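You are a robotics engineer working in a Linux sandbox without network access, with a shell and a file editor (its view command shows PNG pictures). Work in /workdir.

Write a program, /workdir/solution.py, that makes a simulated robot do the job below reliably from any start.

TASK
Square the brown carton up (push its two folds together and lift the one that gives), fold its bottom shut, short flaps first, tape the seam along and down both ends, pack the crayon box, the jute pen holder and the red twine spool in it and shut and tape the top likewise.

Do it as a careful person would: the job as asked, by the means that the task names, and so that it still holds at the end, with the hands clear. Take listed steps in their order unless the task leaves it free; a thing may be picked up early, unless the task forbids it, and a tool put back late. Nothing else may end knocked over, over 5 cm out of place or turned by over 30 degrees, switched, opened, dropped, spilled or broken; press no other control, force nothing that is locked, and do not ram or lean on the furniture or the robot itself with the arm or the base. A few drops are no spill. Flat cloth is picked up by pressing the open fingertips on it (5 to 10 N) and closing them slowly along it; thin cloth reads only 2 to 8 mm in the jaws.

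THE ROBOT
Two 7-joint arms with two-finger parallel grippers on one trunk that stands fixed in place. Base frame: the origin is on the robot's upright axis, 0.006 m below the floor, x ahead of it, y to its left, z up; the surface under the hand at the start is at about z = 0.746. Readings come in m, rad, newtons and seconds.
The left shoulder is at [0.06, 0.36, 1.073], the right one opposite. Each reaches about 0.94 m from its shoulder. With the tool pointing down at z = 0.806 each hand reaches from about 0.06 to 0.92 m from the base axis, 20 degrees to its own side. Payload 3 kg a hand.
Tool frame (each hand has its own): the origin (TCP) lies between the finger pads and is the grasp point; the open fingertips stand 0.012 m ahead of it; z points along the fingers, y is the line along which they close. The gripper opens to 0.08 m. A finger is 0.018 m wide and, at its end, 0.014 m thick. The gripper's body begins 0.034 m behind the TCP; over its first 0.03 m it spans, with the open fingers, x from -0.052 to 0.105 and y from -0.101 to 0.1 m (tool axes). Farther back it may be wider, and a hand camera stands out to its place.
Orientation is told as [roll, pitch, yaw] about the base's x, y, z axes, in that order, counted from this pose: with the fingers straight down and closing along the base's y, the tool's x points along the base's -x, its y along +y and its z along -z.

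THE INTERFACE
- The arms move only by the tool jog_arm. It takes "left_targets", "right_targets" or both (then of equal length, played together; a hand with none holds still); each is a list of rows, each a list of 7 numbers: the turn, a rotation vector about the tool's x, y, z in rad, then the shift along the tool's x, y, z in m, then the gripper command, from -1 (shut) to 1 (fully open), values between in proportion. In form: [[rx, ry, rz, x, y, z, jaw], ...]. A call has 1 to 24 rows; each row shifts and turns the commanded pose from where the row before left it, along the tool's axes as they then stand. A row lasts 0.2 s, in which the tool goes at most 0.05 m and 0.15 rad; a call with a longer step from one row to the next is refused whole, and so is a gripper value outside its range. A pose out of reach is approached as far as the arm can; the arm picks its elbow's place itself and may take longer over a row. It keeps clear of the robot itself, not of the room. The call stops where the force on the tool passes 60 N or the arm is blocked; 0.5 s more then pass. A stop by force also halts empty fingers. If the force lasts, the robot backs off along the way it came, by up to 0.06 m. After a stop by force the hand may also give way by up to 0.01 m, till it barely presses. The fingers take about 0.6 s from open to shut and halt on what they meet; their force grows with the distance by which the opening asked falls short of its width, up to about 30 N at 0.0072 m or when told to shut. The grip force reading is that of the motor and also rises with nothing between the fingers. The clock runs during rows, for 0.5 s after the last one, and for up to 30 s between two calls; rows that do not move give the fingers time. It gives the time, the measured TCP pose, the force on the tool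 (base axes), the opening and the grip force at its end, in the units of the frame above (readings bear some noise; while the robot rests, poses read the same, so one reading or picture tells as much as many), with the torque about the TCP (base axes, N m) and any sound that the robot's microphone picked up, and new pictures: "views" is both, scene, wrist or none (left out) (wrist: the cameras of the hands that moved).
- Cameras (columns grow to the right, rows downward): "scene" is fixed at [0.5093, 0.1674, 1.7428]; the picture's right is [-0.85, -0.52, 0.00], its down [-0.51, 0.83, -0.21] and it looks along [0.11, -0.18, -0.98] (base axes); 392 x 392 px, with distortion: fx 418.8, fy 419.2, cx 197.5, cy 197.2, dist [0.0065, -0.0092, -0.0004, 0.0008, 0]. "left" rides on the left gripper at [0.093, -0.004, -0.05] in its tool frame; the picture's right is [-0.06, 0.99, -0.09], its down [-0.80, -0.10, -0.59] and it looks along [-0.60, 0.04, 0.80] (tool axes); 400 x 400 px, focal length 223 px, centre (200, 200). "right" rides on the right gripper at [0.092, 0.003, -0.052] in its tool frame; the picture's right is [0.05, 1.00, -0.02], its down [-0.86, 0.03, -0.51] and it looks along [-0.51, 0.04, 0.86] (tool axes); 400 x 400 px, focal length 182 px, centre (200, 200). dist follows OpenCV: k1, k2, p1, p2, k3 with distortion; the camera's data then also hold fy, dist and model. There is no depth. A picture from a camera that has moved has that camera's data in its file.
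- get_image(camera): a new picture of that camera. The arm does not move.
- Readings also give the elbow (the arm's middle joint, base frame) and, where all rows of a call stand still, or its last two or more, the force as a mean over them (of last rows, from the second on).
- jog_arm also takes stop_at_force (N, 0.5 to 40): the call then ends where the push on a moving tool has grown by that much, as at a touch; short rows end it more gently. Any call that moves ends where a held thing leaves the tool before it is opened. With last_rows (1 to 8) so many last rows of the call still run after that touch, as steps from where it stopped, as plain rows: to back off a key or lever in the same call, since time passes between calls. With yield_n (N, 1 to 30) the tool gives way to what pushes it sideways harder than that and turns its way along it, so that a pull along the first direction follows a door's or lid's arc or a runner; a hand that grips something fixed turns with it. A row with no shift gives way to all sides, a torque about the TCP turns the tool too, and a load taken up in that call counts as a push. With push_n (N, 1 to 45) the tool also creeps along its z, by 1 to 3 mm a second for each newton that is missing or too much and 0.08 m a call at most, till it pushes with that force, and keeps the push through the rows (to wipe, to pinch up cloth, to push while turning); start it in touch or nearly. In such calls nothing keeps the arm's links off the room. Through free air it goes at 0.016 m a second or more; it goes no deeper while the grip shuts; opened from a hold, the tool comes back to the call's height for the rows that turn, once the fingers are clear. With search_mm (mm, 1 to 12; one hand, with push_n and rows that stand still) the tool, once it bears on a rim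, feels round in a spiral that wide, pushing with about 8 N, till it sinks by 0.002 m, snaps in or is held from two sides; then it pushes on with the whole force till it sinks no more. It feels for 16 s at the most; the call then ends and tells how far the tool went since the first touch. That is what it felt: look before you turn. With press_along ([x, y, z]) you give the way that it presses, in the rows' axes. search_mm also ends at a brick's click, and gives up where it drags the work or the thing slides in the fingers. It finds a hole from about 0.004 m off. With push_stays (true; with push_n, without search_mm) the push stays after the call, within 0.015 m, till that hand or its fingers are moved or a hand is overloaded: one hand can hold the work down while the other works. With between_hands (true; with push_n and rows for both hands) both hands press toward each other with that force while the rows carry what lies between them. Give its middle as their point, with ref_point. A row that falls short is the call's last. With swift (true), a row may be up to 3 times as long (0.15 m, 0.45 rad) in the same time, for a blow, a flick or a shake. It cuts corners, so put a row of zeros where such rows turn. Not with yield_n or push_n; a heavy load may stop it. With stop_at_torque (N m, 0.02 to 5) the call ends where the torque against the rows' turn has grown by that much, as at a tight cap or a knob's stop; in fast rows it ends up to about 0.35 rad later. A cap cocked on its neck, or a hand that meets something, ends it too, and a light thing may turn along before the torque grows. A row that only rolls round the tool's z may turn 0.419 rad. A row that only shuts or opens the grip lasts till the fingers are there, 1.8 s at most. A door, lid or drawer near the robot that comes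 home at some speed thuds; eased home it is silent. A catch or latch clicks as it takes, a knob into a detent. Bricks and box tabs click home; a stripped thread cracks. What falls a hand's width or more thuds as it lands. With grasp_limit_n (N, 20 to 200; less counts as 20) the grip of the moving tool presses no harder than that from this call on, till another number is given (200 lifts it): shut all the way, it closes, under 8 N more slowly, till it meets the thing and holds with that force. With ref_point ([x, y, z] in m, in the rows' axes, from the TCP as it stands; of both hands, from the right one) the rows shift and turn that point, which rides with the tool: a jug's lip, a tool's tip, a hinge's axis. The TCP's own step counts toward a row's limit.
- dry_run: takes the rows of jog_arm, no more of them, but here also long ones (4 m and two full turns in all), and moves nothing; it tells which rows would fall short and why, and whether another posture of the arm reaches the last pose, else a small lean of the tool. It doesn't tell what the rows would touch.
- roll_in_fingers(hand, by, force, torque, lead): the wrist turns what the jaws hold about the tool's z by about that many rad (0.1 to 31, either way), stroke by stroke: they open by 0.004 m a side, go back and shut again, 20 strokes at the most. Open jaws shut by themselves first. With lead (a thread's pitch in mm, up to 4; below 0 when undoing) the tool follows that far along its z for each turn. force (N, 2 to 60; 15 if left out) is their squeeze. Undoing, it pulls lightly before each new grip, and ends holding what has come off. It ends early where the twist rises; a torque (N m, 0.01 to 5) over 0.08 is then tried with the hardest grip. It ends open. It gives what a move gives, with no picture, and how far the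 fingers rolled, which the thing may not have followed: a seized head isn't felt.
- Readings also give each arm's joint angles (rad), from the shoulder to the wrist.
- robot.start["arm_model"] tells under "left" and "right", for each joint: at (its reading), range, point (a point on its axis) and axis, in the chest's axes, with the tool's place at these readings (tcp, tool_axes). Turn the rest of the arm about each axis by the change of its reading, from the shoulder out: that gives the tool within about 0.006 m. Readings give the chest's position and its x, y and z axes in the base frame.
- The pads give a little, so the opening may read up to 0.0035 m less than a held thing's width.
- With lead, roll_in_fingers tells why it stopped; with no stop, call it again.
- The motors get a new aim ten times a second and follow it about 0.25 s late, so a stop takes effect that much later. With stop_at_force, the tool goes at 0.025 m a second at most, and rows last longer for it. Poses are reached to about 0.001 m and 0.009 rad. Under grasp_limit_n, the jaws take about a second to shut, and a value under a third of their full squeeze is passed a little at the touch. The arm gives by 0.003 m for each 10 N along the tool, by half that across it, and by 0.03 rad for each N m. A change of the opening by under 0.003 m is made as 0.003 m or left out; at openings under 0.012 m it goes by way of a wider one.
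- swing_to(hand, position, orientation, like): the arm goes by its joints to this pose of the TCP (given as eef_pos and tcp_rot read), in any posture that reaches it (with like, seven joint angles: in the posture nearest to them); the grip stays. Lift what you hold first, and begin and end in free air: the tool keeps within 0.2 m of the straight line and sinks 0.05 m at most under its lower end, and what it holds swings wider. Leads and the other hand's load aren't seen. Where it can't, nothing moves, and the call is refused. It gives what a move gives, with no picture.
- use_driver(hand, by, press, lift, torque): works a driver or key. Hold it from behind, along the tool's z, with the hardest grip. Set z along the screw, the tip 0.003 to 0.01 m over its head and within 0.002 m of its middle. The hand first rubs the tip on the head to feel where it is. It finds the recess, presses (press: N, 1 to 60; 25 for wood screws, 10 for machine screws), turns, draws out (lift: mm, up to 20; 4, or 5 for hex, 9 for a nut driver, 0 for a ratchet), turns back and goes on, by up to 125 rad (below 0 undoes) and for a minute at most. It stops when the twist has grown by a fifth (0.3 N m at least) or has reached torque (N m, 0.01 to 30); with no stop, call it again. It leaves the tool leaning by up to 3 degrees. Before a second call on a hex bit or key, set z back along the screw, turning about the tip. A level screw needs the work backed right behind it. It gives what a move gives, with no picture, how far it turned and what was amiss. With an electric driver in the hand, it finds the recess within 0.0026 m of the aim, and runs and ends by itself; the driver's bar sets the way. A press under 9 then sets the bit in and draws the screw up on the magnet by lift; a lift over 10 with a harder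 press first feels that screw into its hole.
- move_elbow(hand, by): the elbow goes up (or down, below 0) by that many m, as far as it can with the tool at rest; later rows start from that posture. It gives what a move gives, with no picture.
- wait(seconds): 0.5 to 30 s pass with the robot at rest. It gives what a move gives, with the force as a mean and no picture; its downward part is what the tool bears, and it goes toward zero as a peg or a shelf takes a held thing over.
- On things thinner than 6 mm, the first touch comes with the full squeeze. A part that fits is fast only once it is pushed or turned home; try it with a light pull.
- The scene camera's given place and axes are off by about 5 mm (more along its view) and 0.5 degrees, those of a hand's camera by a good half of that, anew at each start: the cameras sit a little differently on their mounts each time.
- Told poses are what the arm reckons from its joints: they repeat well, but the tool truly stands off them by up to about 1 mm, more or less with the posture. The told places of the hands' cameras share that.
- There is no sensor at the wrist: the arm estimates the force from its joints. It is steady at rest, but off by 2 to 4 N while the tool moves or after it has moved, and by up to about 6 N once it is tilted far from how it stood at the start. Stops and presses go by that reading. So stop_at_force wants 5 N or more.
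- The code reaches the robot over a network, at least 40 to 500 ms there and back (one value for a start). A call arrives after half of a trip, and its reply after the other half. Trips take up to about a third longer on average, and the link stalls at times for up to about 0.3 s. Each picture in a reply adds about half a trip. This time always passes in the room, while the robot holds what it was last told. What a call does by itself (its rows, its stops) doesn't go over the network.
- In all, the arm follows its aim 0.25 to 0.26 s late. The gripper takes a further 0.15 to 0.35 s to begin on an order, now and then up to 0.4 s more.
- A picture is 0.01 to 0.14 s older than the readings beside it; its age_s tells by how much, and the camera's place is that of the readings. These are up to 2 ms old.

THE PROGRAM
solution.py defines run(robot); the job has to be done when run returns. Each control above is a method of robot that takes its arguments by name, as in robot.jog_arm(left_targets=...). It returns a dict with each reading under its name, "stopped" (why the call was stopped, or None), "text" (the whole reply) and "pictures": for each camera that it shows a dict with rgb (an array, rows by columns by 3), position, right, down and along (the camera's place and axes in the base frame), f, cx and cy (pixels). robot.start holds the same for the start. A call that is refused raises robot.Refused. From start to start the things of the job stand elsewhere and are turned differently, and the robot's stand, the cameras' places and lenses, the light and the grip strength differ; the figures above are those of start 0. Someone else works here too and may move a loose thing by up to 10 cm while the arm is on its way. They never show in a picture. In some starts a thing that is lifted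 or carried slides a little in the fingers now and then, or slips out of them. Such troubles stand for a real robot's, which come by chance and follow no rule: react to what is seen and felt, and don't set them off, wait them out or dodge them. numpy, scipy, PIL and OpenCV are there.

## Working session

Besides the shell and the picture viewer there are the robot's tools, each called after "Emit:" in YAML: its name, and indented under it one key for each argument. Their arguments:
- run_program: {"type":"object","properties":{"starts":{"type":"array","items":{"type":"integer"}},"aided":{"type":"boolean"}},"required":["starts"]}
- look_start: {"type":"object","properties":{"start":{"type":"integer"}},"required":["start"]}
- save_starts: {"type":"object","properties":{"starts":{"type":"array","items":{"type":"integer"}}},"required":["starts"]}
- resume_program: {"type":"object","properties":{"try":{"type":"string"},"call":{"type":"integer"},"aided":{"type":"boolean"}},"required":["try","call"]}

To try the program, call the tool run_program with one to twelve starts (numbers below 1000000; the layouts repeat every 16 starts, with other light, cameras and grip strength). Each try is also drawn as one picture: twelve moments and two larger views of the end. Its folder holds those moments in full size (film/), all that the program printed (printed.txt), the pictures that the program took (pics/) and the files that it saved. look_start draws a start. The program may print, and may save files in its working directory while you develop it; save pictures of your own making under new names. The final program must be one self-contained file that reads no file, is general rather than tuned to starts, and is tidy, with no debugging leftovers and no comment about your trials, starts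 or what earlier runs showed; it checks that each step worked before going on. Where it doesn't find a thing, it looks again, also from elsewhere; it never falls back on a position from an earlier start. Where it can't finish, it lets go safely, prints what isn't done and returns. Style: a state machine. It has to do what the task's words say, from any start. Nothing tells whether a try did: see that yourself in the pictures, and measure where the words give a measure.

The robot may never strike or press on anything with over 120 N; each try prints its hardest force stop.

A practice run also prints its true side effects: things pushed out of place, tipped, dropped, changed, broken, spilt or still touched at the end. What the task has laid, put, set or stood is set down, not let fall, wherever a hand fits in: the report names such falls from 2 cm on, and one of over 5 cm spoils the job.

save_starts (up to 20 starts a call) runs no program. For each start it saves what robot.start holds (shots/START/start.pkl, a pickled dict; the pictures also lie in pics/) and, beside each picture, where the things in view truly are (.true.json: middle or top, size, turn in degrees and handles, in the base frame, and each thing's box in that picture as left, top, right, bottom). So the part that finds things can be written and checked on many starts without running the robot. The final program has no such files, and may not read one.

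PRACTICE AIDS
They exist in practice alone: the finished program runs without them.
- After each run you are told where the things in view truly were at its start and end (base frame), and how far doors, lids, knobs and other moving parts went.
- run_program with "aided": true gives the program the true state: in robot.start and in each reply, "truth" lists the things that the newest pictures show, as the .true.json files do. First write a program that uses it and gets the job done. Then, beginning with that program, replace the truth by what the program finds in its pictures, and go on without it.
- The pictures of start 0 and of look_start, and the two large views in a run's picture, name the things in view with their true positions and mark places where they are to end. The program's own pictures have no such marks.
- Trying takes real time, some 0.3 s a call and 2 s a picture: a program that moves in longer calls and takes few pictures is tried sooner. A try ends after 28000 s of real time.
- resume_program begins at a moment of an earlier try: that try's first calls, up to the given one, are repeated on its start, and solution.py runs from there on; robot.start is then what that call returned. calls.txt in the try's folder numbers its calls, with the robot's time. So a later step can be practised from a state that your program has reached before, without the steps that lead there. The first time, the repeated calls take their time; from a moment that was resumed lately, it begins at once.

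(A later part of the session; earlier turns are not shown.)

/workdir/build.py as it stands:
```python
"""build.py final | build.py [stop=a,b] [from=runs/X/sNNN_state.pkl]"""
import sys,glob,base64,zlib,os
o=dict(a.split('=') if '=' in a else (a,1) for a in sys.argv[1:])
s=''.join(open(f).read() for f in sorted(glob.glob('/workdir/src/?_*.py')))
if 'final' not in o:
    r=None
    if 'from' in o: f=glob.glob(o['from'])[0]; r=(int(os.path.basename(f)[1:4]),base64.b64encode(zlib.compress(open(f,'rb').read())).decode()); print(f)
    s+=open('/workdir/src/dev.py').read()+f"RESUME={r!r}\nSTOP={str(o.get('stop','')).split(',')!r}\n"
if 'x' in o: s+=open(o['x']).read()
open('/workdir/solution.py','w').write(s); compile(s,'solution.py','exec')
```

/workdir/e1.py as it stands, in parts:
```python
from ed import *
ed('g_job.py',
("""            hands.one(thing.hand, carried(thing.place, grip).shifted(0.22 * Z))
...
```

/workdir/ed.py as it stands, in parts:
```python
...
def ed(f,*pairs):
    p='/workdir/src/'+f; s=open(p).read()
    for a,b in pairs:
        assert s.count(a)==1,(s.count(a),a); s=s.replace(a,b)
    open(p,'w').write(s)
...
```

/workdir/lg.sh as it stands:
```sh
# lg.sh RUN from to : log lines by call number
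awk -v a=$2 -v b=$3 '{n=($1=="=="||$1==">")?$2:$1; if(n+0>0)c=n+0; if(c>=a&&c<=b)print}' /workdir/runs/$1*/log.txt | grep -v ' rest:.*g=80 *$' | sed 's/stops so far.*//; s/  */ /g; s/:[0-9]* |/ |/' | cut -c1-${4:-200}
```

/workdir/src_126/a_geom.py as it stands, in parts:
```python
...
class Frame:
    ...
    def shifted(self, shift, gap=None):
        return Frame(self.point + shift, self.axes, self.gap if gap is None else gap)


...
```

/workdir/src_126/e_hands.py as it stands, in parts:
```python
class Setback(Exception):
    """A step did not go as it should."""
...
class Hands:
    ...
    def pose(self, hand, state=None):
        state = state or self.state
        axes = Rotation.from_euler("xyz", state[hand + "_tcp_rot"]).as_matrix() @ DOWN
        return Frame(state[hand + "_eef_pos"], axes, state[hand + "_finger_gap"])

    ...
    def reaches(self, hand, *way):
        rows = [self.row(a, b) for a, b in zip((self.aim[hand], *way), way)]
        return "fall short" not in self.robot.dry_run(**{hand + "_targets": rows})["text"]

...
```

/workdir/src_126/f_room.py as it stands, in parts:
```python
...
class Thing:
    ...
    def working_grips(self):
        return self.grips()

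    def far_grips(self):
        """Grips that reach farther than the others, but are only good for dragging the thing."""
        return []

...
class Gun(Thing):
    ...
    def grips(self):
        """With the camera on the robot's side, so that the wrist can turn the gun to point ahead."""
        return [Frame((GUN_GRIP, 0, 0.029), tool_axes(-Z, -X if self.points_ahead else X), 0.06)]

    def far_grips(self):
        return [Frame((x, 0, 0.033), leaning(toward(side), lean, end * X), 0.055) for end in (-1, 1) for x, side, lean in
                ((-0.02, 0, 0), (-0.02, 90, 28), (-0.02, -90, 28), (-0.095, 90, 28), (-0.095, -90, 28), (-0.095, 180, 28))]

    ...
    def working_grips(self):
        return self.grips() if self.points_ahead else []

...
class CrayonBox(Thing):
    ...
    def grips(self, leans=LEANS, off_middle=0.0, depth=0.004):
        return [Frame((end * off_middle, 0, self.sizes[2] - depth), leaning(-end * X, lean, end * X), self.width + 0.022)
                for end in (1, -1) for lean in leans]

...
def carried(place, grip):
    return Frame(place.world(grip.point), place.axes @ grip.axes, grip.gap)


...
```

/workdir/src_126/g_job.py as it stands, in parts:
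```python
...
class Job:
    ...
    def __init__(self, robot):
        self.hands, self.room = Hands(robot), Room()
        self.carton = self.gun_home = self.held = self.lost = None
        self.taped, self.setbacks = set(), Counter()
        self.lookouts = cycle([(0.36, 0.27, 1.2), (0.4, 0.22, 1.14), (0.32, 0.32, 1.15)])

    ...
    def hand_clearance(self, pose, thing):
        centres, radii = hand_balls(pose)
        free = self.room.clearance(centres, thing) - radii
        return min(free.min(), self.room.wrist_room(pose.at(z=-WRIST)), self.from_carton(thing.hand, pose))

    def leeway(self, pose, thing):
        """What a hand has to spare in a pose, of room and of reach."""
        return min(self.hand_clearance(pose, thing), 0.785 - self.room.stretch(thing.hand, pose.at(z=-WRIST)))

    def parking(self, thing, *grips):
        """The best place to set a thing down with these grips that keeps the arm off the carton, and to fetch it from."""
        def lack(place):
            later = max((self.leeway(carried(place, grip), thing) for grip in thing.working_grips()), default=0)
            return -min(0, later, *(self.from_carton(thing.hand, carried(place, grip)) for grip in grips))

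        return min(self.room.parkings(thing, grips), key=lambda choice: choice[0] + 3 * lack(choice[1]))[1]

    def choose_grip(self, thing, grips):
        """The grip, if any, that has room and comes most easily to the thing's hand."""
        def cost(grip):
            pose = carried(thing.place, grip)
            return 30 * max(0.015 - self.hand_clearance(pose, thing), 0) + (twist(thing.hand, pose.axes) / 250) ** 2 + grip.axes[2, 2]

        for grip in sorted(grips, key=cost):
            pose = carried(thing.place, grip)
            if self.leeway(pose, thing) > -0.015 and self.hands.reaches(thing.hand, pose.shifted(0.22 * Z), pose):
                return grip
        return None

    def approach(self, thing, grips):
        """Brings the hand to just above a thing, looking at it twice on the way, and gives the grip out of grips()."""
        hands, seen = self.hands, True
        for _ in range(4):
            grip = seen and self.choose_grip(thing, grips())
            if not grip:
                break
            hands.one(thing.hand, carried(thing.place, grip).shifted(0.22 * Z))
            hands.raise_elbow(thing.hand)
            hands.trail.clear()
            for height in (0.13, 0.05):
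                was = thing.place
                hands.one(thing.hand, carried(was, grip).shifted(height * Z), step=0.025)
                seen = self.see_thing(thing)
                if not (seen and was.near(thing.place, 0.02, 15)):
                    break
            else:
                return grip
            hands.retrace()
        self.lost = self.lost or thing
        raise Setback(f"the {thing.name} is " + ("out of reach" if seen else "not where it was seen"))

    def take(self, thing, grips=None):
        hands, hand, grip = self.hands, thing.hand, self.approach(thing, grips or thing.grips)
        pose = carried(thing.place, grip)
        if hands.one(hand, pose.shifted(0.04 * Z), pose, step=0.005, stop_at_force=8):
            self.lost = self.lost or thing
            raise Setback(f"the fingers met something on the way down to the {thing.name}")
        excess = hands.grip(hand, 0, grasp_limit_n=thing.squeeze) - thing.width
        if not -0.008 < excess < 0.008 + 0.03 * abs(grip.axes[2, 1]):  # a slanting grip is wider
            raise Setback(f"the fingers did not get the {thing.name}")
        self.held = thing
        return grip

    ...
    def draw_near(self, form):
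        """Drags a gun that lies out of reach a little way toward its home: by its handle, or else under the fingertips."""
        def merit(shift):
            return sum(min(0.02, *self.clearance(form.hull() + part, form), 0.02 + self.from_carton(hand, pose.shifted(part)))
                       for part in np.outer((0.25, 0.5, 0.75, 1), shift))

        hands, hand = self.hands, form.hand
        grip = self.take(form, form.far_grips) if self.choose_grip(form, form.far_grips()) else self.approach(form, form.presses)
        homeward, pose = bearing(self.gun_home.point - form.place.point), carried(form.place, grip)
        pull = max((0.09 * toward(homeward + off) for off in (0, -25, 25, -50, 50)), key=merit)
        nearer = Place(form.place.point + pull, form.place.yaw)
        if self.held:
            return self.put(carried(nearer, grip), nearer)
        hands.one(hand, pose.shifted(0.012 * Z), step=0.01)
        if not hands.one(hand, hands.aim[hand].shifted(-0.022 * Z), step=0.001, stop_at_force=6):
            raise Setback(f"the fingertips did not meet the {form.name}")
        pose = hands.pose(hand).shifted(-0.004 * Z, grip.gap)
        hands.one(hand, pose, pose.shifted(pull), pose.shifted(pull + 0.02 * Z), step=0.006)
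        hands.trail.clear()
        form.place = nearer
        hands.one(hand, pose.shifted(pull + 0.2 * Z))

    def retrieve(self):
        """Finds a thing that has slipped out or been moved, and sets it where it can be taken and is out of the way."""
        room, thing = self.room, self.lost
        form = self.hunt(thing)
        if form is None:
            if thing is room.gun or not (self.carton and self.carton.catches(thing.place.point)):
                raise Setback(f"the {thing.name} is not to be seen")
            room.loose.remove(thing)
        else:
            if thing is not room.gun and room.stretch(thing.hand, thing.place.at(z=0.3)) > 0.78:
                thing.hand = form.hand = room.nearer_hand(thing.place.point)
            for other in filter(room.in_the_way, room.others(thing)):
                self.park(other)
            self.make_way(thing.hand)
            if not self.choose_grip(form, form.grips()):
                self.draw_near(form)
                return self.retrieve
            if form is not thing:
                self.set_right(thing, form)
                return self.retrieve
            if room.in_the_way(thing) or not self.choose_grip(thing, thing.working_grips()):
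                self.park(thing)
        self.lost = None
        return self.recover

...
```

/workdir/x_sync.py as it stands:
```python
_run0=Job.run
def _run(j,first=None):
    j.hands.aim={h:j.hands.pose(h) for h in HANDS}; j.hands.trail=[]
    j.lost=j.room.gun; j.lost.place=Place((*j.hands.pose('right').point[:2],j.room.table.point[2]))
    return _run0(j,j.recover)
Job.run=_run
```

```bash
cd /workdir && nproc && (time bash gd.sh) > /tmp/before.txt 2>&1; python3 - <<'E'
from ed import *
ed('g_job.py',
("        self.taped, self.setbacks = set(), Counter()\n","        self.taped, self.setbacks, self.too_tight = set(), Counter(), -1\n"),
("""            if self.leeway(pose, thing) > -0.015 and self.hands.reaches(thing.hand, pose.shifted(0.22 * Z), pose):
""","""            roomy = self.leeway(pose, thing) > -0.015 and self.hand_clearance(pose, thing) > self.too_tight
            if roomy and self.hands.reaches(thing.hand, pose.shifted(0.22 * Z), pose):
"""),
("""            self.lost = self.lost or thing
            raise Setback(f"the fingers met something""","""            self.lost, self.too_tight = self.lost or thing, min(self.hand_clearance(pose, thing) + 0.004, 0.008)
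            raise Setback(f"the hand met something"""),
("        self.held = thing\n","        self.held, self.too_tight = thing, -1\n"),
("""    def parking(self, thing, *grips):""","""    def best_leeway(self, thing, place, grips):
        return max((self.leeway(carried(place, grip), thing) for grip in grips), default=0)

    def parking(self, thing, *grips):"""),
("""            later = max((self.leeway(carried(place, grip), thing) for grip in thing.working_grips()), default=0)
""","""            later = self.best_leeway(thing, place, thing.working_grips())
"""),
("""            if not self.choose_grip(form, form.grips()):
""","""            to_lift, to_drag = (self.best_leeway(form, form.place, grips) for grips in (form.grips(), form.far_grips()))
            if to_lift < 0 < to_drag or not self.choose_grip(form, form.grips()):
"""),
('''"""Drags a gun that lies out of reach a little way toward its home: by its handle, or else under the fingertips."""''',
 '''"""Drags a gun that is hard to get at a little way toward its home: by its handle, or else under the fingertips."""'''),
)
E
(time bash gd.sh) > /tmp/after.txt 2>&1; cat /tmp/before.txt; echo ======; diff /tmp/before.txt /tmp/after.txt
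```

```text
2
0 116 
1 98 
2 46 3
3 24 4
4 36 2
14 0 [ 733 -505 738]/-169 ok p 1 s 0 lwall=-84@make_way:4
14 0 [ 584 -162 738]/-153 ok p 1 s 0 lwall=-84@make_way:4
14 0 [ 643 -373 738]/171 ok p 1 s 0 lwall=-84@make_way:4
14 0 [ 465 -398 738]/-77 ok p 0 s 0 lwall=-84@make_way:4
14 0 [ 637 -341 738]/-93 ok p 1 s 0 lwall=-84@make_way:4
9 0 [ 481 -152 742]/-23 ok p 1 s 0 lwall=-167@make_way:4 lsill=-77@make_way:4
9 0 [ 605 -405 742]/-99 ok p 1 s 0 lwall=-167@make_way:4 lsill=-77@make_way:4
9 0 [ 707 -455 742]/155 ok p 1 s 0 lwall=-167@make_way:4 lsill=-77@make_way:4
9 0 [ 701 -538 742]/-115 ok p 1 s 0 lwall=-167@make_way:4 lsill=-77@make_way:4
9 0 [ 457 -433 742]/102 ok p 1 s 0 lwall=-167@make_way:4 lsill=-77@make_way:4
9 0 [ 500 -253 742]/-101 ok p 1 s 0 lwall=-167@make_way:4 lsill=-77@make_way:4
9 0 [ 458 -208 742]/-102 ok p 1 s 0 lwall=-167@make_way:4 lsill=-77@make_way:4
9 0 [ 520 -299 742]/-39 ok p 1 s 0 lwall=-167@make_way:4 lsill=-77@make_way:4
14 1 [ 541 -260 738]/26 ok p 0 s 0 lwall=-84@make_way:4
14 1 [ 588 -374 738]/61 ok p 0 s 0 lwall=-84@make_way:4
14 1 [ 726 -263 738]/179 ok p 0 s 0 lwall=-84@make_way:4
14 1 [ 553 -229 738]/-125 ok p 0 s 0 lwall=-84@make_way:4
14 1 [ 586 -316 738]/-13 ok p 0 s 0 lwall=-84@make_way:4
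14 1 [ 740 -369 738]/-38 ok p 0 s 0 lwall=-84@make_way:4
14 1 [ 397 -244 738]/-39 ok p 0 s 0 lwall=-84@make_way:4
2 1 [ 485 -408 738]/8 ok p 0 s 0 rIK=-248@approach:7
6 1 [ 399 -314 730]/-37 ok p 0 s 0 rbody=-71@approach:7
8 1 [ 184 -725 734]/-4 ok p 1 s 0 rIK=-252@look_down:7
9 1 [331 -67 742]/34 ok p 0 s 0 lwall=-167@make_way:4 lsill=-77@make_way:4
9 1 [ 664 -552 742]/108 ok p 0 s 0 lwall=-167@make_way:4 lsill=-77@make_way:4
9 1 [ 442 -372 742]/49 ok p 0 s 0 lwall=-167@make_way:4 lsill=-77@make_way:4
9 1 [ 559 -492 742]/-160 ok p 0 s 0 lwall=-167@make_way:4 lsill=-77@make_way:4
9 1 [ 507 -460 742]/20 ok p 0 s 0 lwall=-167@make_way:4 lsill=-77@make_way:4
9 1 [ 372 -304 742]/56 ok p 0 s 0 lwall=-167@make_way:4 lsill=-77@make_way:4
10 2 [ 743 -271 738]/99 FAIL [' out of reach'] p 0 s 4
12 2 [ 761 -257 742]/145 FAIL [' out of reach'] p 0 s 4
14 2 [ 496 -198 738]/-36 ok p 0 s 0 lwall=-84@make_way:4
14 2 [ 514 -309 738]/152 ok p 0 s 0 rIK=-20@put:5 lwall=-84@make_way:4 rbody=-83@rest:5
14 2 [ 590 -252 738]/84 ok p 0 s 0 lwall=-84@make_way:4
14 2 [ 747 -252 738]/59 FAIL [' out of reach'] p 0 s 4 lwall=-84@make_way:4
5 2 [ 472 -379 742]/-125 ok p 0 s 0 rIK=-239@look_down:7
9 2 [ 449 -307 742]/78 ok p 0 s 0 lwall=-167@make_way:4 lsill=-77@make_way:4
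9 2 [ 637 -424 742]/174 ok p 0 s 0 lwall=-167@make_way:4 lsill=-77@make_way:4
9 2 [ 520 -643 742]/-110 ok p 0 s 0 lwall=-167@make_way:4 lsill=-77@make_way:4
9 2 [ 645 -579 742]/38 ok p 0 s 0 lwall=-167@make_way:4 lsill=-77@make_way:4
11 3 [ 898 -241 742]/49 FAIL [] p 0 s 0 rIK=-145@draw_near:20
13 3 [ 912 -538 742]/-12 FAIL [' out of reach'] p 0 s 4
14 3 [ 461 -343 738]/51 ok p 0 s 0 lwall=-84@make_way:4
14 3 [ 482 -269 738]/-128 ok p 0 s 0 lwall=-84@make_way:4 rbody=-38@look_down:5
2 3 [ 472 -327 738]/106 ok p 0 s 0 rIK=-42@take:6 rbody=-78@set_right:8
7 3 [ 721 -376 734]/-50 FAIL [' out of reach'] p 0 s 4 rIK=-274@rest:5
7 3 [ 500 -168 734]/51 FAIL [' out of reach'] p 0 s 4
10 4 [ 932 -303 738]/-78 FAIL [' out of reach'] p 0 s 4
12 4 [620 -86 742]/160 FAIL [' out of reach'] p 0 s 4
14 4 [ 519 -320 738]/-72 ok p 0 s 0 lwall=-84@make_way:4
14 4 [ 547 -416 738]/-64 ok p 0 s 0 lwall=-84@make_way:4
9 4 [ 633 -579 742]/138 ok p 0 s 0 lwall=-167@make_way:4 lsill=-77@make_way:4
9 4 [ 509 -241 742]/-148 ok p 0 s 0 lwall=-167@make_way:4 lsill=-77@make_way:4

real	4m18.161s
user	8m3.088s
sys	0m1.229s
======
60,62c60,62
< real	4m18.161s
< user	8m3.088s
< sys	0m1.229s
---
> real	4m20.737s
> user	8m7.719s
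> sys	0m1.224s
```

```bash
cd /workdir && diff -r src_126 src; cmp solution.py solution_126.py; python3 build.py stop=fold_long from=runs/127_start1030/s392_tape.pkl x=x_sync.py; sed -n 395,440p runs/126_start1030/calls.txt | tr '\n' ';'
```

```text
diff -r src_126/g_job.py src/g_job.py
10c10
<         self.taped, self.setbacks = set(), Counter()
---
>         self.taped, self.setbacks, self.too_tight = set(), Counter(), -1
213a214,216
>     def best_leeway(self, thing, place, grips):
>         return max((self.leeway(carried(place, grip), thing) for grip in grips), default=0)
> 
217c220
<             later = max((self.leeway(carried(place, grip), thing) for grip in thing.working_grips()), default=0)
---
>             later = self.best_leeway(thing, place, thing.working_grips())
230c233,234
<             if self.leeway(pose, thing) > -0.015 and self.hands.reaches(thing.hand, pose.shifted(0.22 * Z), pose):
---
>             roomy = self.leeway(pose, thing) > -0.015 and self.hand_clearance(pose, thing) > self.too_tight
>             if roomy and self.hands.reaches(thing.hand, pose.shifted(0.22 * Z), pose):
260,261c264,265
<             self.lost = self.lost or thing
<             raise Setback(f"the fingers met something on the way down to the {thing.name}")
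---
>             self.lost, self.too_tight = self.lost or thing, min(self.hand_clearance(pose, thing) + 0.004, 0.008)
>             raise Setback(f"the hand met something on the way down to the {thing.name}")
265c269
<         self.held = thing
---
>         self.held, self.too_tight = thing, -1
753c757
<         """Drags a gun that lies out of reach a little way toward its home: by its handle, or else under the fingertips."""
---
>         """Drags a gun that is hard to get at a little way toward its home: by its handle, or else under the fingertips."""
788c792,793
<             if not self.choose_grip(form, form.grips()):
---
>             to_lift, to_drag = (self.best_leeway(form, form.place, grips) for grips in (form.grips(), form.far_grips()))
>             if to_lift < 0 < to_drag or not self.choose_grip(form, form.grips()):
runs/127_start1030/s392_tape.pkl
395 787.5 s jog_arm;396 792.0 s jog_arm;397 794.1 s jog_arm;398 795.3 s swing_to;399 796.7 s swing_to;400 797.1 s get_image;401 797.6 s get_image;402 801.5 s jog_arm;403 803.2 s jog_arm;404 805.0 s jog_arm;405 809.9 s jog_arm;406 811.9 s jog_arm;407 813.2 s jog_arm;408 815.7 s jog_arm;409 816.8 s swing_to;410 818.4 s swing_to;411 818.8 s get_image;412 819.3 s get_image;413 823.4 s jog_arm;414 828.1 s jog_arm;415 831.2 s jog_arm;416 835.4 s jog_arm;417 837.9 s jog_arm;418 839.0 s swing_to;419 840.0 s swing_to;420 840.4 s get_image;421 840.9 s get_image;422 843.8 s jog_arm;423 844.2 s dry_run;424 847.6 s jog_arm;425 848.8 s move_elbow;426 850.4 s jog_arm;427 850.8 s get_image;428 853.0 s jog_arm;429 853.3 s get_image;430 857.1 s jog_arm;431 859.4 s jog_arm;432 859.8 s get_image;433 862.2 s jog_arm;434 867.5 s jog_arm;435 868.5 s jog_arm;436 870.3 s jog_arm;437 874.6 s jog_arm;438 875.7 s swing_to;439 876.8 s swing_to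;440 877.2 s get_image;cmp: EOF on ‘solution_126.py’ after byte 94336, line 1861
```

```bash
cd /workdir && python3 build.py from=runs/127_start1030/s392_tape.pkl x=x_sync.py
```

```text
runs/127_start1030/s392_tape.pkl
```

Emit:
resume_program:
  try: "126_start1030"
  call: 435
  aided: true

```text
start 1030: the program ran to its end; ended at 1183 s after 147 calls; force stops 0; side effects: none; picture: runs/128_start1030/film.png
truly, at the start (base frame, m): brown carton middle [0.53, 0.077, 0.734], turned -85.0 degrees; crayon box middle [0.688, 0.298, 0.743], turned 52.0 degrees; brown carton inside top [0.483, 0.073, 0.811], turned -85.0 degrees; jute pen holder middle [0.452, 0.323, 0.766], turned 172.0 degrees; red twine spool middle [0.508, 0.383, 0.753], turned 142.0 degrees; brown carton back bottom flap middle [0.452, -0.08, 0.743], turned to 0.0 degrees (shut 90.0, open 0.0); brown carton back wall middle [0.543, -0.072, 0.743], turned to 178.0 degrees (shut 90.0, open 0.0); brown carton right bottom flap middle [0.459, -0.115, 0.736], turned to -0.0 degrees (shut 90.0, open 0.0); brown carton right wall middle [0.546, -0.108, 0.736], turned to 2.0 degrees (shut 90.0, open 0.0); brown carton front bottom flap middle [0.439, 0.069, 0.734], turned to 0.0 degrees (shut 90.0, open 0.0); brown carton back top flap middle [0.634, -0.065, 0.743], turned to 0.0 degrees (shut 90.0, open 0.0); brown carton left bottom flap middle [0.44, 0.105, 0.74], turned to 0.0 degrees (shut 90.0, open 0.0); brown carton right top flap middle [0.633, -0.1, 0.736], turned to -0.0 degrees (shut 90.0, open 0.0); brown carton left wall middle [0.527, 0.112, 0.74], turned to 2.0 degrees (shut 90.0, open 0.0); brown carton front top flap middle [0.621, 0.085, 0.734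], turned to 0.0 degrees (shut 90.0, open 0.0); brown carton left top flap middle [0.614, 0.119, 0.74], turned to 0.0 degrees (shut 90.0, open 0.0)
truly, at the end (base frame, m): brown carton middle [0.514, 0.083, 0.787], turned -7.0 degrees; brown carton left top flap middle [0.434, 0.018, 0.835], turned to 91.4 degrees (shut 90.0, open 0.0); brown carton front top flap middle [0.509, 0.045, 0.84], turned to 90.4 degrees (shut 90.0, open 0.0); brown carton back top flap middle [0.505, -0.032, 0.84], turned to 90.3 degrees (shut 90.0, open 0.0); brown carton back wall middle [0.5, -0.07, 0.787], turned to 92.6 degrees (shut 90.0, open 0.0); brown carton left wall middle [0.396, 0.021, 0.787], turned to 87.4 degrees (shut 90.0, open 0.0); brown carton right wall middle [0.618, -0.008, 0.787], turned to 87.4 degrees (shut 90.0, open 0.0); red tape gun middle [0.533, -0.305, 0.761], turned -36.0 degrees
truly, parts that move: brown carton back bottom flap turns from 90 (shut) to 0 (open) degrees: 0 at the start, -2 to 90.4 on the way, 90 at the end; brown carton back wall turns from 90 (shut) to 0 (open) degrees: 178 at the start, 86 to 178 on the way, 92.6 at the end; brown carton right bottom flap turns from 90 (shut) to 0 (open) degrees: -0 at the start, -0 to 172 on the way, 89.7 at the end; brown carton right wall turns from 90 (shut) to 0 (open) degrees: 2 at the start, 2 to 94 on the way, 87.4 at the end; brown carton front bottom flap turns from 90 (shut) to 0 (open) degrees: 0 at the start, -2 to 90.4 on the way, 90 at the end; brown carton back top flap turns from 90 (shut) to 0 (open) degrees: 0 at the start, -96.9 to 90.4 on the way, 90.3 at the end; brown carton left bottom flap turns from 90 (shut) to 0 (open) degrees: 0 at the start, 0 to 172 on the way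, 89.7 at the end; brown carton right top flap turns from 90 (shut) to 0 (open) degrees: -0 at the start, -0 to 172 on the way, 92.5 at the end
```

```bash
cd /workdir; grep -E "^(==|!!)" runs/128_start1030/log.txt | cut -c1-170; bash lg.sh 128 392 462 150 | grep -vE "find|look_down|make_way"
```

```text
== 392 recover t=868 BB=90 FB=90 LB=90 BT=43 FT=37 LT=91 RT=92 LW=87 carton:513,84,787/-7/t90 wall:499,-69,787/0 gun:645,-239,759/-128/t176 box:510,29,747/82 spool:509,46
== 397 retrieve t=875 BB=90 FB=90 LB=90 RB=90 BT=43 FT=37 LT=91 RT=92 LW=87
== 418 retrieve t=915 BB=90 FB=90 LB=90 RB=90 BT=43 FT=37 LT=91 RT=92 LW=87 gun:563,-274,759/-128/t176
== 445 retrieve t=984 BB=90 FB=90 LB=90 RB=90 BT=43 FT=37 LT=91 RT=92 LW=87 gun:688,-394,761/-50
== 454 recover t=998 BB=90 FB=90 LB=90 RB=90 BT=43 FT=37 LT=91 RT=92 LW=87
== 459 fold_long t=1004 BB=90 FB=90 LB=90 RB=90 BT=43 FT=37 LT=91 RT=92 LW=87
== 468 tape t=1026 BB=90 FB=90 LB=90 RB=90 BT=46 FT=40 LT=91 RT=92 LW=87
== 528 check_tape t=1160 BB=90 FB=90 LB=90 RB=90 BT=90 FT=90 LT=91 RT=92 LW=87
== 539 tidy_up t=1182 BB=90 FB=90 LB=90 RB=90 BT=90 FT=90 LT=91 RT=92 LW=87
!! Done.
== end 539 BB=90 FB=90 LB=90 RB=90 BT=90 FT=90 LT=91 RT=92 LW=87
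== 392 recover t=868 BB=90 FB=90 LB=90 BT=43 FT=37 LT=91 RT=92 LW=87 carton:513,84,787/-7/t90 wall:499,-69,787/0 gun:645,-239,759/-128/t176 box:510,29
 393 rest | l 401,178,1072 F=0,0,-1 g=80 | r 356,-125,1073 F=2,0,0 g=80 RB=90
 > 397 fitted 0.47 along 505,7,732/-7.2 (93, 87, 36, 45) skew -2 moved 0,-1 err -1,-1
== 397 retrieve t=875 BB=90 FB=90 LB=90 RB=90 BT=43 FT=37 LT=91 RT=92 LW=87
 > 403 hunt FlippedGun 684,-213,732/-128.4
 407 approach | r 696,-197,986 F=-1,-1,0 g=55 leaflet:878,-79,865/-98
 409 approach | r 697,-197,895 F=0,0,0 g=55 
 > 410 polish 683,-216,732/-128.0 []
 411 approach | r 696,-200,815 F=0,0,1 g=55 
 > 412 polish 683,-214,732/-128.3 []
 413 take | r 696,-198,766 F=0,1,0 g=55 
 414 take | r 696,-198,766 F=0,1,0 g=22 T=0.03 
 415 put | r 613,-233,785 F=0,1,-4 g=22 T=-0.04 gun:562,-271,769/-128/t176
 416 put | r 613,-232,766 e=0,1,3 r=0 F=1,1,1 g=22 T=0.02 row 8 (right hand): changed by as much as was asked; the com gun:561,-272,760/-128/t176
 417 put | r 613,-233,766 F=0,1,1 g=36 
 418 put | r 613,-234,966 F=0,0,0 g=36 
== 418 retrieve t=915 BB=90 FB=90 LB=90 RB=90 BT=43 FT=37 LT=91 RT=92 LW=87 gun:563,-274,759/-128/t176
 > 424 hunt FlippedGun 606,-254,732/-130.8
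 428 approach | r 663,-190,974 F=0,0,0 g=60 gun:572,-278,760/-129/t175
 430 approach | r 663,-187,886 F=0,0,1 g=60 
 > 431 polish 615,-254,732/-130.0 []
 432 approach | r 672,-186,806 F=0,0,2 g=60 
 > 433 polish 613,-255,732/-130.0 []
 434 take | r 670,-187,756 F=0,0,0 g=60 gun:576,-279,759/-130/t176
 435 take | r 670,-187,756 F=0,0,0 g=22 T=-0.01 
 437 set_right | r 495,-396,1046 F=0,0,-3 g=22 T=0.04 gun:464,-409,913/-129/t106
 438 set_right | r 789,-539,1046 F=0,2,-5 g=22 T=0.04 gun:825,-556,909/-50/t79
 441 set_right | r 588,-302,811 F=0,0,-1 g=22 T=0.04 gun:695,-402,789/-50/t11
 442 put | r 580,-292,783 F=1,0,0 g=22 T=-0.01 gun:688,-394,774/-50/t5
 443 put | r 580,-292,760 F=0,1,0 g=22 T=0.05 gun:689,-394,763/-50/t1
 444 put | r 580,-292,760 F=0,1,0 g=36 
 445 put | r 580,-293,960 F=0,0,0 g=36 
== 445 retrieve t=984 BB=90 FB=90 LB=90 RB=90 BT=43 FT=37 LT=91 RT=92 LW=87 gun:688,-394,761/-50
 > 451 hunt Gun 648,-373,732/-49.7
== 454 recover t=998 BB=90 FB=90 LB=90 RB=90 BT=43 FT=37 LT=91 RT=92 LW=87
 > 459 fitted 0.49 along 506,7,732/-7.5 (93, 90, 36, 45) skew -2 moved 1,0 err 0,-1
== 459 fold_long t=1004 BB=90 FB=90 LB=90 RB=90 BT=43 FT=37 LT=91 RT=92 LW=87
 460 fold_long | l 521,119,905 F=0,0,0 g=60 | r 491,-105,904 F=1,-1,0 g=60 
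 461 fold_long | l 513,57,882 F=-1,0,0 g=60 | r 500,-43,882 F=0,-1,2 g=60 BT=49 FT=50
 462 fold_long | l 511,48,856 e=-1,-3,6 r=0 F=-2,-2,14 g=60 | r 500,-35,856 e=0,2,6 r=0 F=-1,4,16 g=60 BT=90 FT=90
```

View /workdir/runs/128_start1030/film.png

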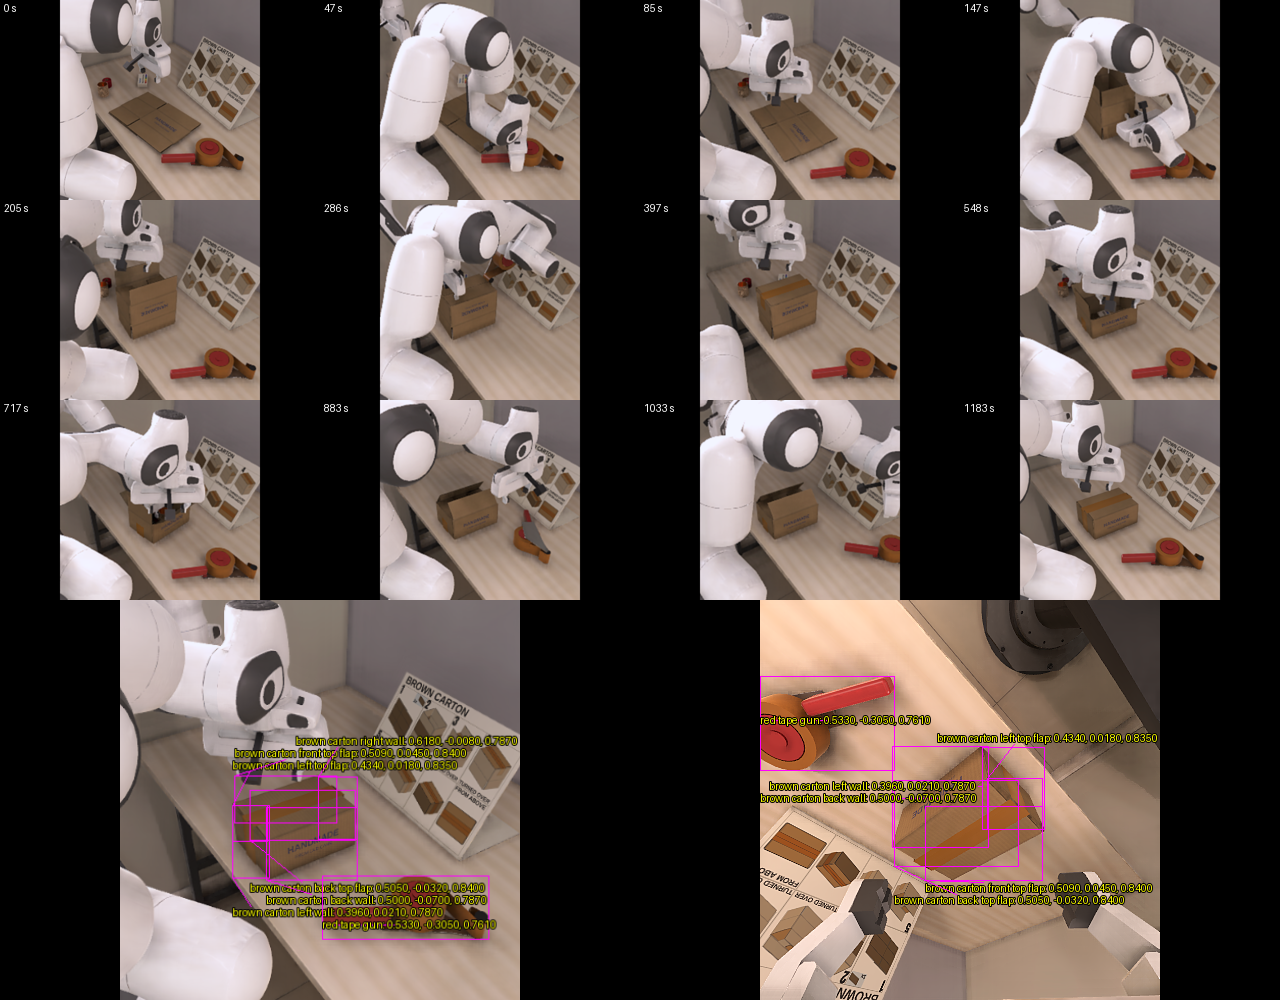

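```bash
cd /workdir && python3 - <<'E'
from ed import *
ed('g_job.py',("""        self.lost = None
        return self.recover
""","""        self.lost, self.setbacks["retrieve"] = None, 0
        return self.recover
"""))
E
python3 build.py final && python3 -m py_compile solution.py && cp -r src src_129 && cp solution.py solution_129.py; wc solution.py; head -22 solution.py; grep -nE "truth|open\(|pickle|DEV|trial|earlier|debug|TODO" solution.py; grep -n "print(" solution.py; python3 -m pyflakes solution.py 2>&1 | head
```

```text
 1866 10980 94801 solution.py
from collections import Counter
from contextlib import suppress
from dataclasses import dataclass, replace
from itertools import cycle, product

import cv2
import numpy as np
from scipy.optimize import minimize
from scipy.spatial.transform import Rotation

X, Y, Z = np.eye(3)
DOWN = np.diag([-1.0, 1.0, -1.0])
HANDS = {"left": 1, "right": -1}
OPEN, TIP, WRIST = 0.08, 0.012, 0.21


def vec(*parts):
    return np.array(parts, float)


def unit(v):
    return v / np.linalg.norm(v)
861:            print(f"the leaflet has been pushed by {place.distance(self.leaflet):.2f} m")
1677:            print(setback)
1853:        print("Done." if all(done.values()) else "Not done: " + ", ".join(step for step in done if not done[step]))
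1859:            print(f"{state.__name__}: {setback}")
python3.13: No module named pyflakes
```

Emit:
run_program:
  starts: [1036,1037,1038,1039,1040,1041,1042,1043,1044,1045,1046,1047]

```text
start 1036: the program ran to its end; ended at 870 s after 417 calls; force stops 0; side effects: none; picture: runs/129_start1036/film.png
truly, at the start (base frame, m): brown carton middle [0.654, 0.095, 0.743], turned -73.0 degrees; crayon box middle [0.799, 0.305, 0.753], turned -97.0 degrees; brown carton inside top [0.609, 0.081, 0.819], turned -73.0 degrees; jute pen holder middle [0.647, 0.431, 0.776], turned 128.0 degrees; red twine spool middle [0.542, 0.292, 0.763], turned 97.0 degrees; brown carton back bottom flap middle [0.611, -0.075, 0.752], turned to 0.0 degrees (shut 90.0, open 0.0); brown carton right bottom flap middle [0.625, -0.108, 0.745], turned to -0.0 degrees (shut 90.0, open 0.0); brown carton front bottom flap middle [0.567, 0.068, 0.743], turned to 0.0 degrees (shut 90.0, open 0.0); brown carton left bottom flap middle [0.56, 0.103, 0.749], turned to 0.0 degrees (shut 90.0, open 0.0); brown carton back wall middle [0.698, -0.049, 0.752], turned to 178.0 degrees (shut 90.0, open 0.0); brown carton left wall middle [0.644, 0.128, 0.749], turned to 2.0 degrees (shut 90.0, open 0.0); brown carton left top flap middle [0.728, 0.154, 0.749], turned to 0.0 degrees (shut 90.0, open 0.0); brown carton front top flap middle [0.742, 0.121, 0.743], turned to 0.0 degrees (shut 90.0, open 0.0); brown carton back top flap middle [0.785, -0.022, 0.752], turned to 0.0 degrees (shut 90.0, open 0.0)
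truly, at the end (base frame, m): brown carton middle [0.641, 0.065, 0.796], turned -16.0 degrees; brown carton left top flap middle [0.553, 0.012, 0.845], turned to 90.4 degrees (shut 90.0, open 0.0); brown carton front top flap middle [0.631, 0.029, 0.849], turned to 90.3 degrees (shut 90.0, open 0.0); brown carton back top flap middle [0.617, -0.048, 0.849], turned to 90.3 degrees (shut 90.0, open 0.0); brown carton left wall middle [0.516, 0.02, 0.796], turned to 87.4 degrees (shut 90.0, open 0.0); brown carton back wall middle [0.606, -0.084, 0.796], turned to 92.6 degrees (shut 90.0, open 0.0)
truly, parts that move: brown carton back bottom flap turns from 90 (shut) to 0 (open) degrees: 0 at the start, -2.3 to 90.4 on the way, 90 at the end; brown carton right bottom flap turns from 90 (shut) to 0 (open) degrees: -0 at the start, -0 to 172 on the way, 89.7 at the end; brown carton front bottom flap turns from 90 (shut) to 0 (open) degrees: 0 at the start, -2.6 to 90.3 on the way, 90 at the end; brown carton left bottom flap turns from 90 (shut) to 0 (open) degrees: 0 at the start, 0 to 165.6 on the way, 89.7 at the end; brown carton back wall turns from 90 (shut) to 0 (open) degrees: 178 at the start, 87.6 to 178 on the way, 92.6 at the end; brown carton left wall turns from 90 (shut) to 0 (open) degrees: 2 at the start, 2 to 92.4 on the way, 87.4 at the end; brown carton left top flap turns from 90 (shut) to 0 (open) degrees: 0 at the start, 0 to 167.6 on the way, 90.4 at the end; brown carton front top flap turns from 90 (shut) to 0 (open) degrees: 0 at the start, -96.5 to 90.3 on the way, 90.3 at the end
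fold_short: the short flaps do not stay level
Done.

start 1037: the program ran to its end; ended at 770 s after 416 calls; force stops 0; side effects: none; picture: runs/129_start1037/film.png
truly, at the start (base frame, m): brown carton middle [0.646, -0.039, 0.746], turned -77.0 degrees; crayon box middle [0.804, 0.195, 0.756], turned -46.0 degrees; brown carton inside top [0.6, -0.049, 0.822], turned -77.0 degrees; jute pen holder middle [0.722, 0.262, 0.776], turned 104.0 degrees; red twine spool middle [0.628, 0.211, 0.765], turned 102.0 degrees; brown carton back bottom flap middle [0.59, -0.205, 0.755], turned to 0.0 degrees (shut 90.0, open 0.0); brown carton right bottom flap middle [0.602, -0.239, 0.748], turned to -0.0 degrees (shut 90.0, open 0.0); brown carton back wall middle [0.679, -0.185, 0.755], turned to 178.0 degrees (shut 90.0, open 0.0); brown carton front bottom flap middle [0.557, -0.059, 0.746], turned to 0.0 degrees (shut 90.0, open 0.0); brown carton left bottom flap middle [0.553, -0.024, 0.752], turned to 0.0 degrees (shut 90.0, open 0.0); brown carton left wall middle [0.638, -0.005, 0.752], turned to 2.0 degrees (shut 90.0, open 0.0); brown carton back top flap middle [0.768, -0.165, 0.755], turned to 0.0 degrees (shut 90.0, open 0.0); red tape gun middle [0.675, -0.433, 0.773], turned -5.0 degrees; brown carton front top flap middle [0.735, -0.019, 0.746], turned to 0.0 degrees (shut 90.0, open 0.0); brown carton left top flap middle [0.724, 0.015, 0.752], turned to 0.0 degrees (shut 90.0, open 0.0)
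truly, at the end (base frame, m): brown carton middle [0.62, 0.06, 0.799], turned -12.0 degrees; brown carton left top flap middle [0.536, 0.0, 0.848], turned to 90.1 degrees (shut 90.0, open 0.0); brown carton front top flap middle [0.612, 0.022, 0.852], turned to 90.3 degrees (shut 90.0, open 0.0); brown carton back top flap middle [0.603, -0.054, 0.852], turned to 90.3 degrees (shut 90.0, open 0.0); brown carton left wall middle [0.498, 0.006, 0.799], turned to 87.5 degrees (shut 90.0, open 0.0); brown carton back wall middle [0.595, -0.092, 0.799], turned to 92.5 degrees (shut 90.0, open 0.0)
truly, parts that move: brown carton back bottom flap turns from 90 (shut) to 0 (open) degrees: 0 at the start, -1.4 to 90.3 on the way, 90 at the end; brown carton right bottom flap turns from 90 (shut) to 0 (open) degrees: -0 at the start, -0 to 172 on the way, 89.7 at the end; brown carton back wall turns from 90 (shut) to 0 (open) degrees: 178 at the start, 85.9 to 178 on the way, 92.5 at the end; brown carton front bottom flap turns from 90 (shut) to 0 (open) degrees: 0 at the start, -1.7 to 90.3 on the way, 90 at the end; brown carton left bottom flap turns from 90 (shut) to 0 (open) degrees: 0 at the start, 0 to 164.9 on the way, 89.7 at the end; brown carton left wall turns from 90 (shut) to 0 (open) degrees: 2 at the start, 2 to 94.1 on the way, 87.5 at the end; brown carton back top flap turns from 90 (shut) to 0 (open) degrees: 0 at the start, -96.7 to 90.3 on the way, 90.3 at the end; brown carton front top flap turns from 90 (shut) to 0 (open) degrees: 0 at the start, -95.8 to 90.3 on the way, 90.3 at the end
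Done.

start 1038: the program ran to its end; ended at 844 s after 397 calls; force stops 0; side effects: none; picture: runs/129_start1038/film.png
truly, at the start (base frame, m): brown carton middle [0.571, 0.155, 0.741], turned -36.0 degrees; crayon box middle [0.637, 0.43, 0.751], turned 94.0 degrees; brown carton inside top [0.543, 0.117, 0.818], turned -36.0 degrees; jute pen holder middle [0.413, 0.312, 0.776], turned -19.0 degrees; red twine spool middle [0.508, 0.422, 0.761], turned -61.0 degrees; brown carton left bottom flap middle [0.491, 0.105, 0.747], turned to 0.0 degrees (shut 90.0, open 0.0); brown carton front bottom flap middle [0.517, 0.081, 0.741], turned to 0.0 degrees (shut 90.0, open 0.0); brown carton back bottom flap middle [0.638, -0.008, 0.75], turned to 0.0 degrees (shut 90.0, open 0.0); brown carton left wall middle [0.542, 0.175, 0.747], turned to 2.0 degrees (shut 90.0, open 0.0); brown carton back wall middle [0.692, 0.066, 0.75], turned to 178.0 degrees (shut 90.0, open 0.0); brown carton left top flap middle [0.594, 0.246, 0.747], turned to 0.0 degrees (shut 90.0, open 0.0); brown carton front top flap middle [0.625, 0.228, 0.741], turned to 0.0 degrees (shut 90.0, open 0.0); brown carton back top flap middle [0.746, 0.14, 0.75], turned to 0.0 degrees (shut 90.0, open 0.0); red tape gun middle [0.578, -0.313, 0.768], turned 56.0 degrees
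truly, at the end (base frame, m): brown carton middle [0.518, 0.092, 0.794], turned -2.0 degrees; brown carton left top flap middle [0.445, 0.019, 0.843], turned to 90.9 degrees (shut 90.0, open 0.0); brown carton front top flap middle [0.517, 0.053, 0.847], turned to 90.4 degrees (shut 90.0, open 0.0); brown carton back top flap middle [0.52, -0.024, 0.847], turned to 90.3 degrees (shut 90.0, open 0.0); brown carton left wall middle [0.407, 0.019, 0.794], turned to 87.5 degrees (shut 90.0, open 0.0); brown carton back wall middle [0.519, -0.062, 0.794], turned to 92.5 degrees (shut 90.0, open 0.0); red tape gun middle [0.574, -0.313, 0.768], turned 57.0 degrees
truly, parts that move: brown carton left bottom flap turns from 90 (shut) to 0 (open) degrees: 0 at the start, 0 to 172 on the way, 89.8 at the end; brown carton front bottom flap turns from 90 (shut) to 0 (open) degrees: 0 at the start, -1.9 to 90.4 on the way, 90 at the end; brown carton back bottom flap turns from 90 (shut) to 0 (open) degrees: 0 at the start, -1.9 to 90.3 on the way, 90.1 at the end; brown carton left wall turns from 90 (shut) to 0 (open) degrees: 2 at the start, 2 to 96.1 on the way, 87.5 at the end; brown carton back wall turns from 90 (shut) to 0 (open) degrees: 178 at the start, 83.9 to 178 on the way, 92.5 at the end; brown carton left top flap turns from 90 (shut) to 0 (open) degrees: 0 at the start, -0.1 to 171 on the way, 90.9 at the end; brown carton front top flap turns from 90 (shut) to 0 (open) degrees: 0 at the start, -97.5 to 90.4 on the way, 90.4 at the end; brown carton back top flap turns from 90 (shut) to 0 (open) degrees: 0 at the start, -97.2 to 90.4 on the way, 90.3 at the end
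Done.

start 1039: the program ran to its end; ended at 815 s after 423 calls; force stops 0; side effects: none; picture: runs/129_start1039/film.png
truly, at the start (base frame, m): crayon box middle [0.828, 0.285, 0.743], turned 17.0 degrees; brown carton inside top [0.588, 0.059, 0.811], turned -106.0 degrees; jute pen holder middle [0.645, 0.431, 0.768], turned -83.0 degrees; red twine spool middle [0.587, 0.244, 0.754], turned 166.0 degrees; brown carton back bottom flap middle [0.505, -0.074, 0.743], turned to 0.0 degrees (shut 90.0, open 0.0); brown carton right bottom flap middle [0.499, -0.109, 0.737], turned to -0.0 degrees (shut 90.0, open 0.0); brown carton back wall middle [0.593, -0.098, 0.743], turned to 178.0 degrees (shut 90.0, open 0.0); brown carton front bottom flap middle [0.545, 0.071, 0.734], turned to 0.0 degrees (shut 90.0, open 0.0); brown carton right wall middle [0.583, -0.132, 0.737], turned to 2.0 degrees (shut 90.0, open 0.0); brown carton left bottom flap middle [0.559, 0.103, 0.741], turned to 0.0 degrees (shut 90.0, open 0.0); brown carton left wall middle [0.643, 0.08, 0.741], turned to 2.0 degrees (shut 90.0, open 0.0); brown carton back top flap middle [0.681, -0.123, 0.743], turned to 0.0 degrees (shut 90.0, open 0.0); brown carton right top flap middle [0.667, -0.156, 0.737], turned to -0.0 degrees (shut 90.0, open 0.0); brown carton front top flap middle [0.721, 0.021, 0.734], turned to 0.0 degrees (shut 90.0, open 0.0); brown carton left top flap middle [0.727, 0.056, 0.741], turned to 0.0 degrees (shut 90.0, open 0.0); red tape gun middle [0.704, -0.287, 0.761], turned 13.0 degrees
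truly, at the end (base frame, m): brown carton middle [0.606, 0.059, 0.787], turned -10.0 degrees; brown carton left top flap middle [0.524, -0.003, 0.837], turned to 90.1 degrees (shut 90.0, open 0.0); brown carton front top flap middle [0.599, 0.022, 0.84], turned to 90.3 degrees (shut 90.0, open 0.0); brown carton back top flap middle [0.593, -0.055, 0.84], turned to 90.3 degrees (shut 90.0, open 0.0); brown carton left wall middle [0.486, 0.002, 0.787], turned to 87.4 degrees (shut 90.0, open 0.0); brown carton back wall middle [0.587, -0.093, 0.787], turned to 92.6 degrees (shut 90.0, open 0.0); red tape gun middle [0.709, -0.289, 0.761], turned 13.0 degrees
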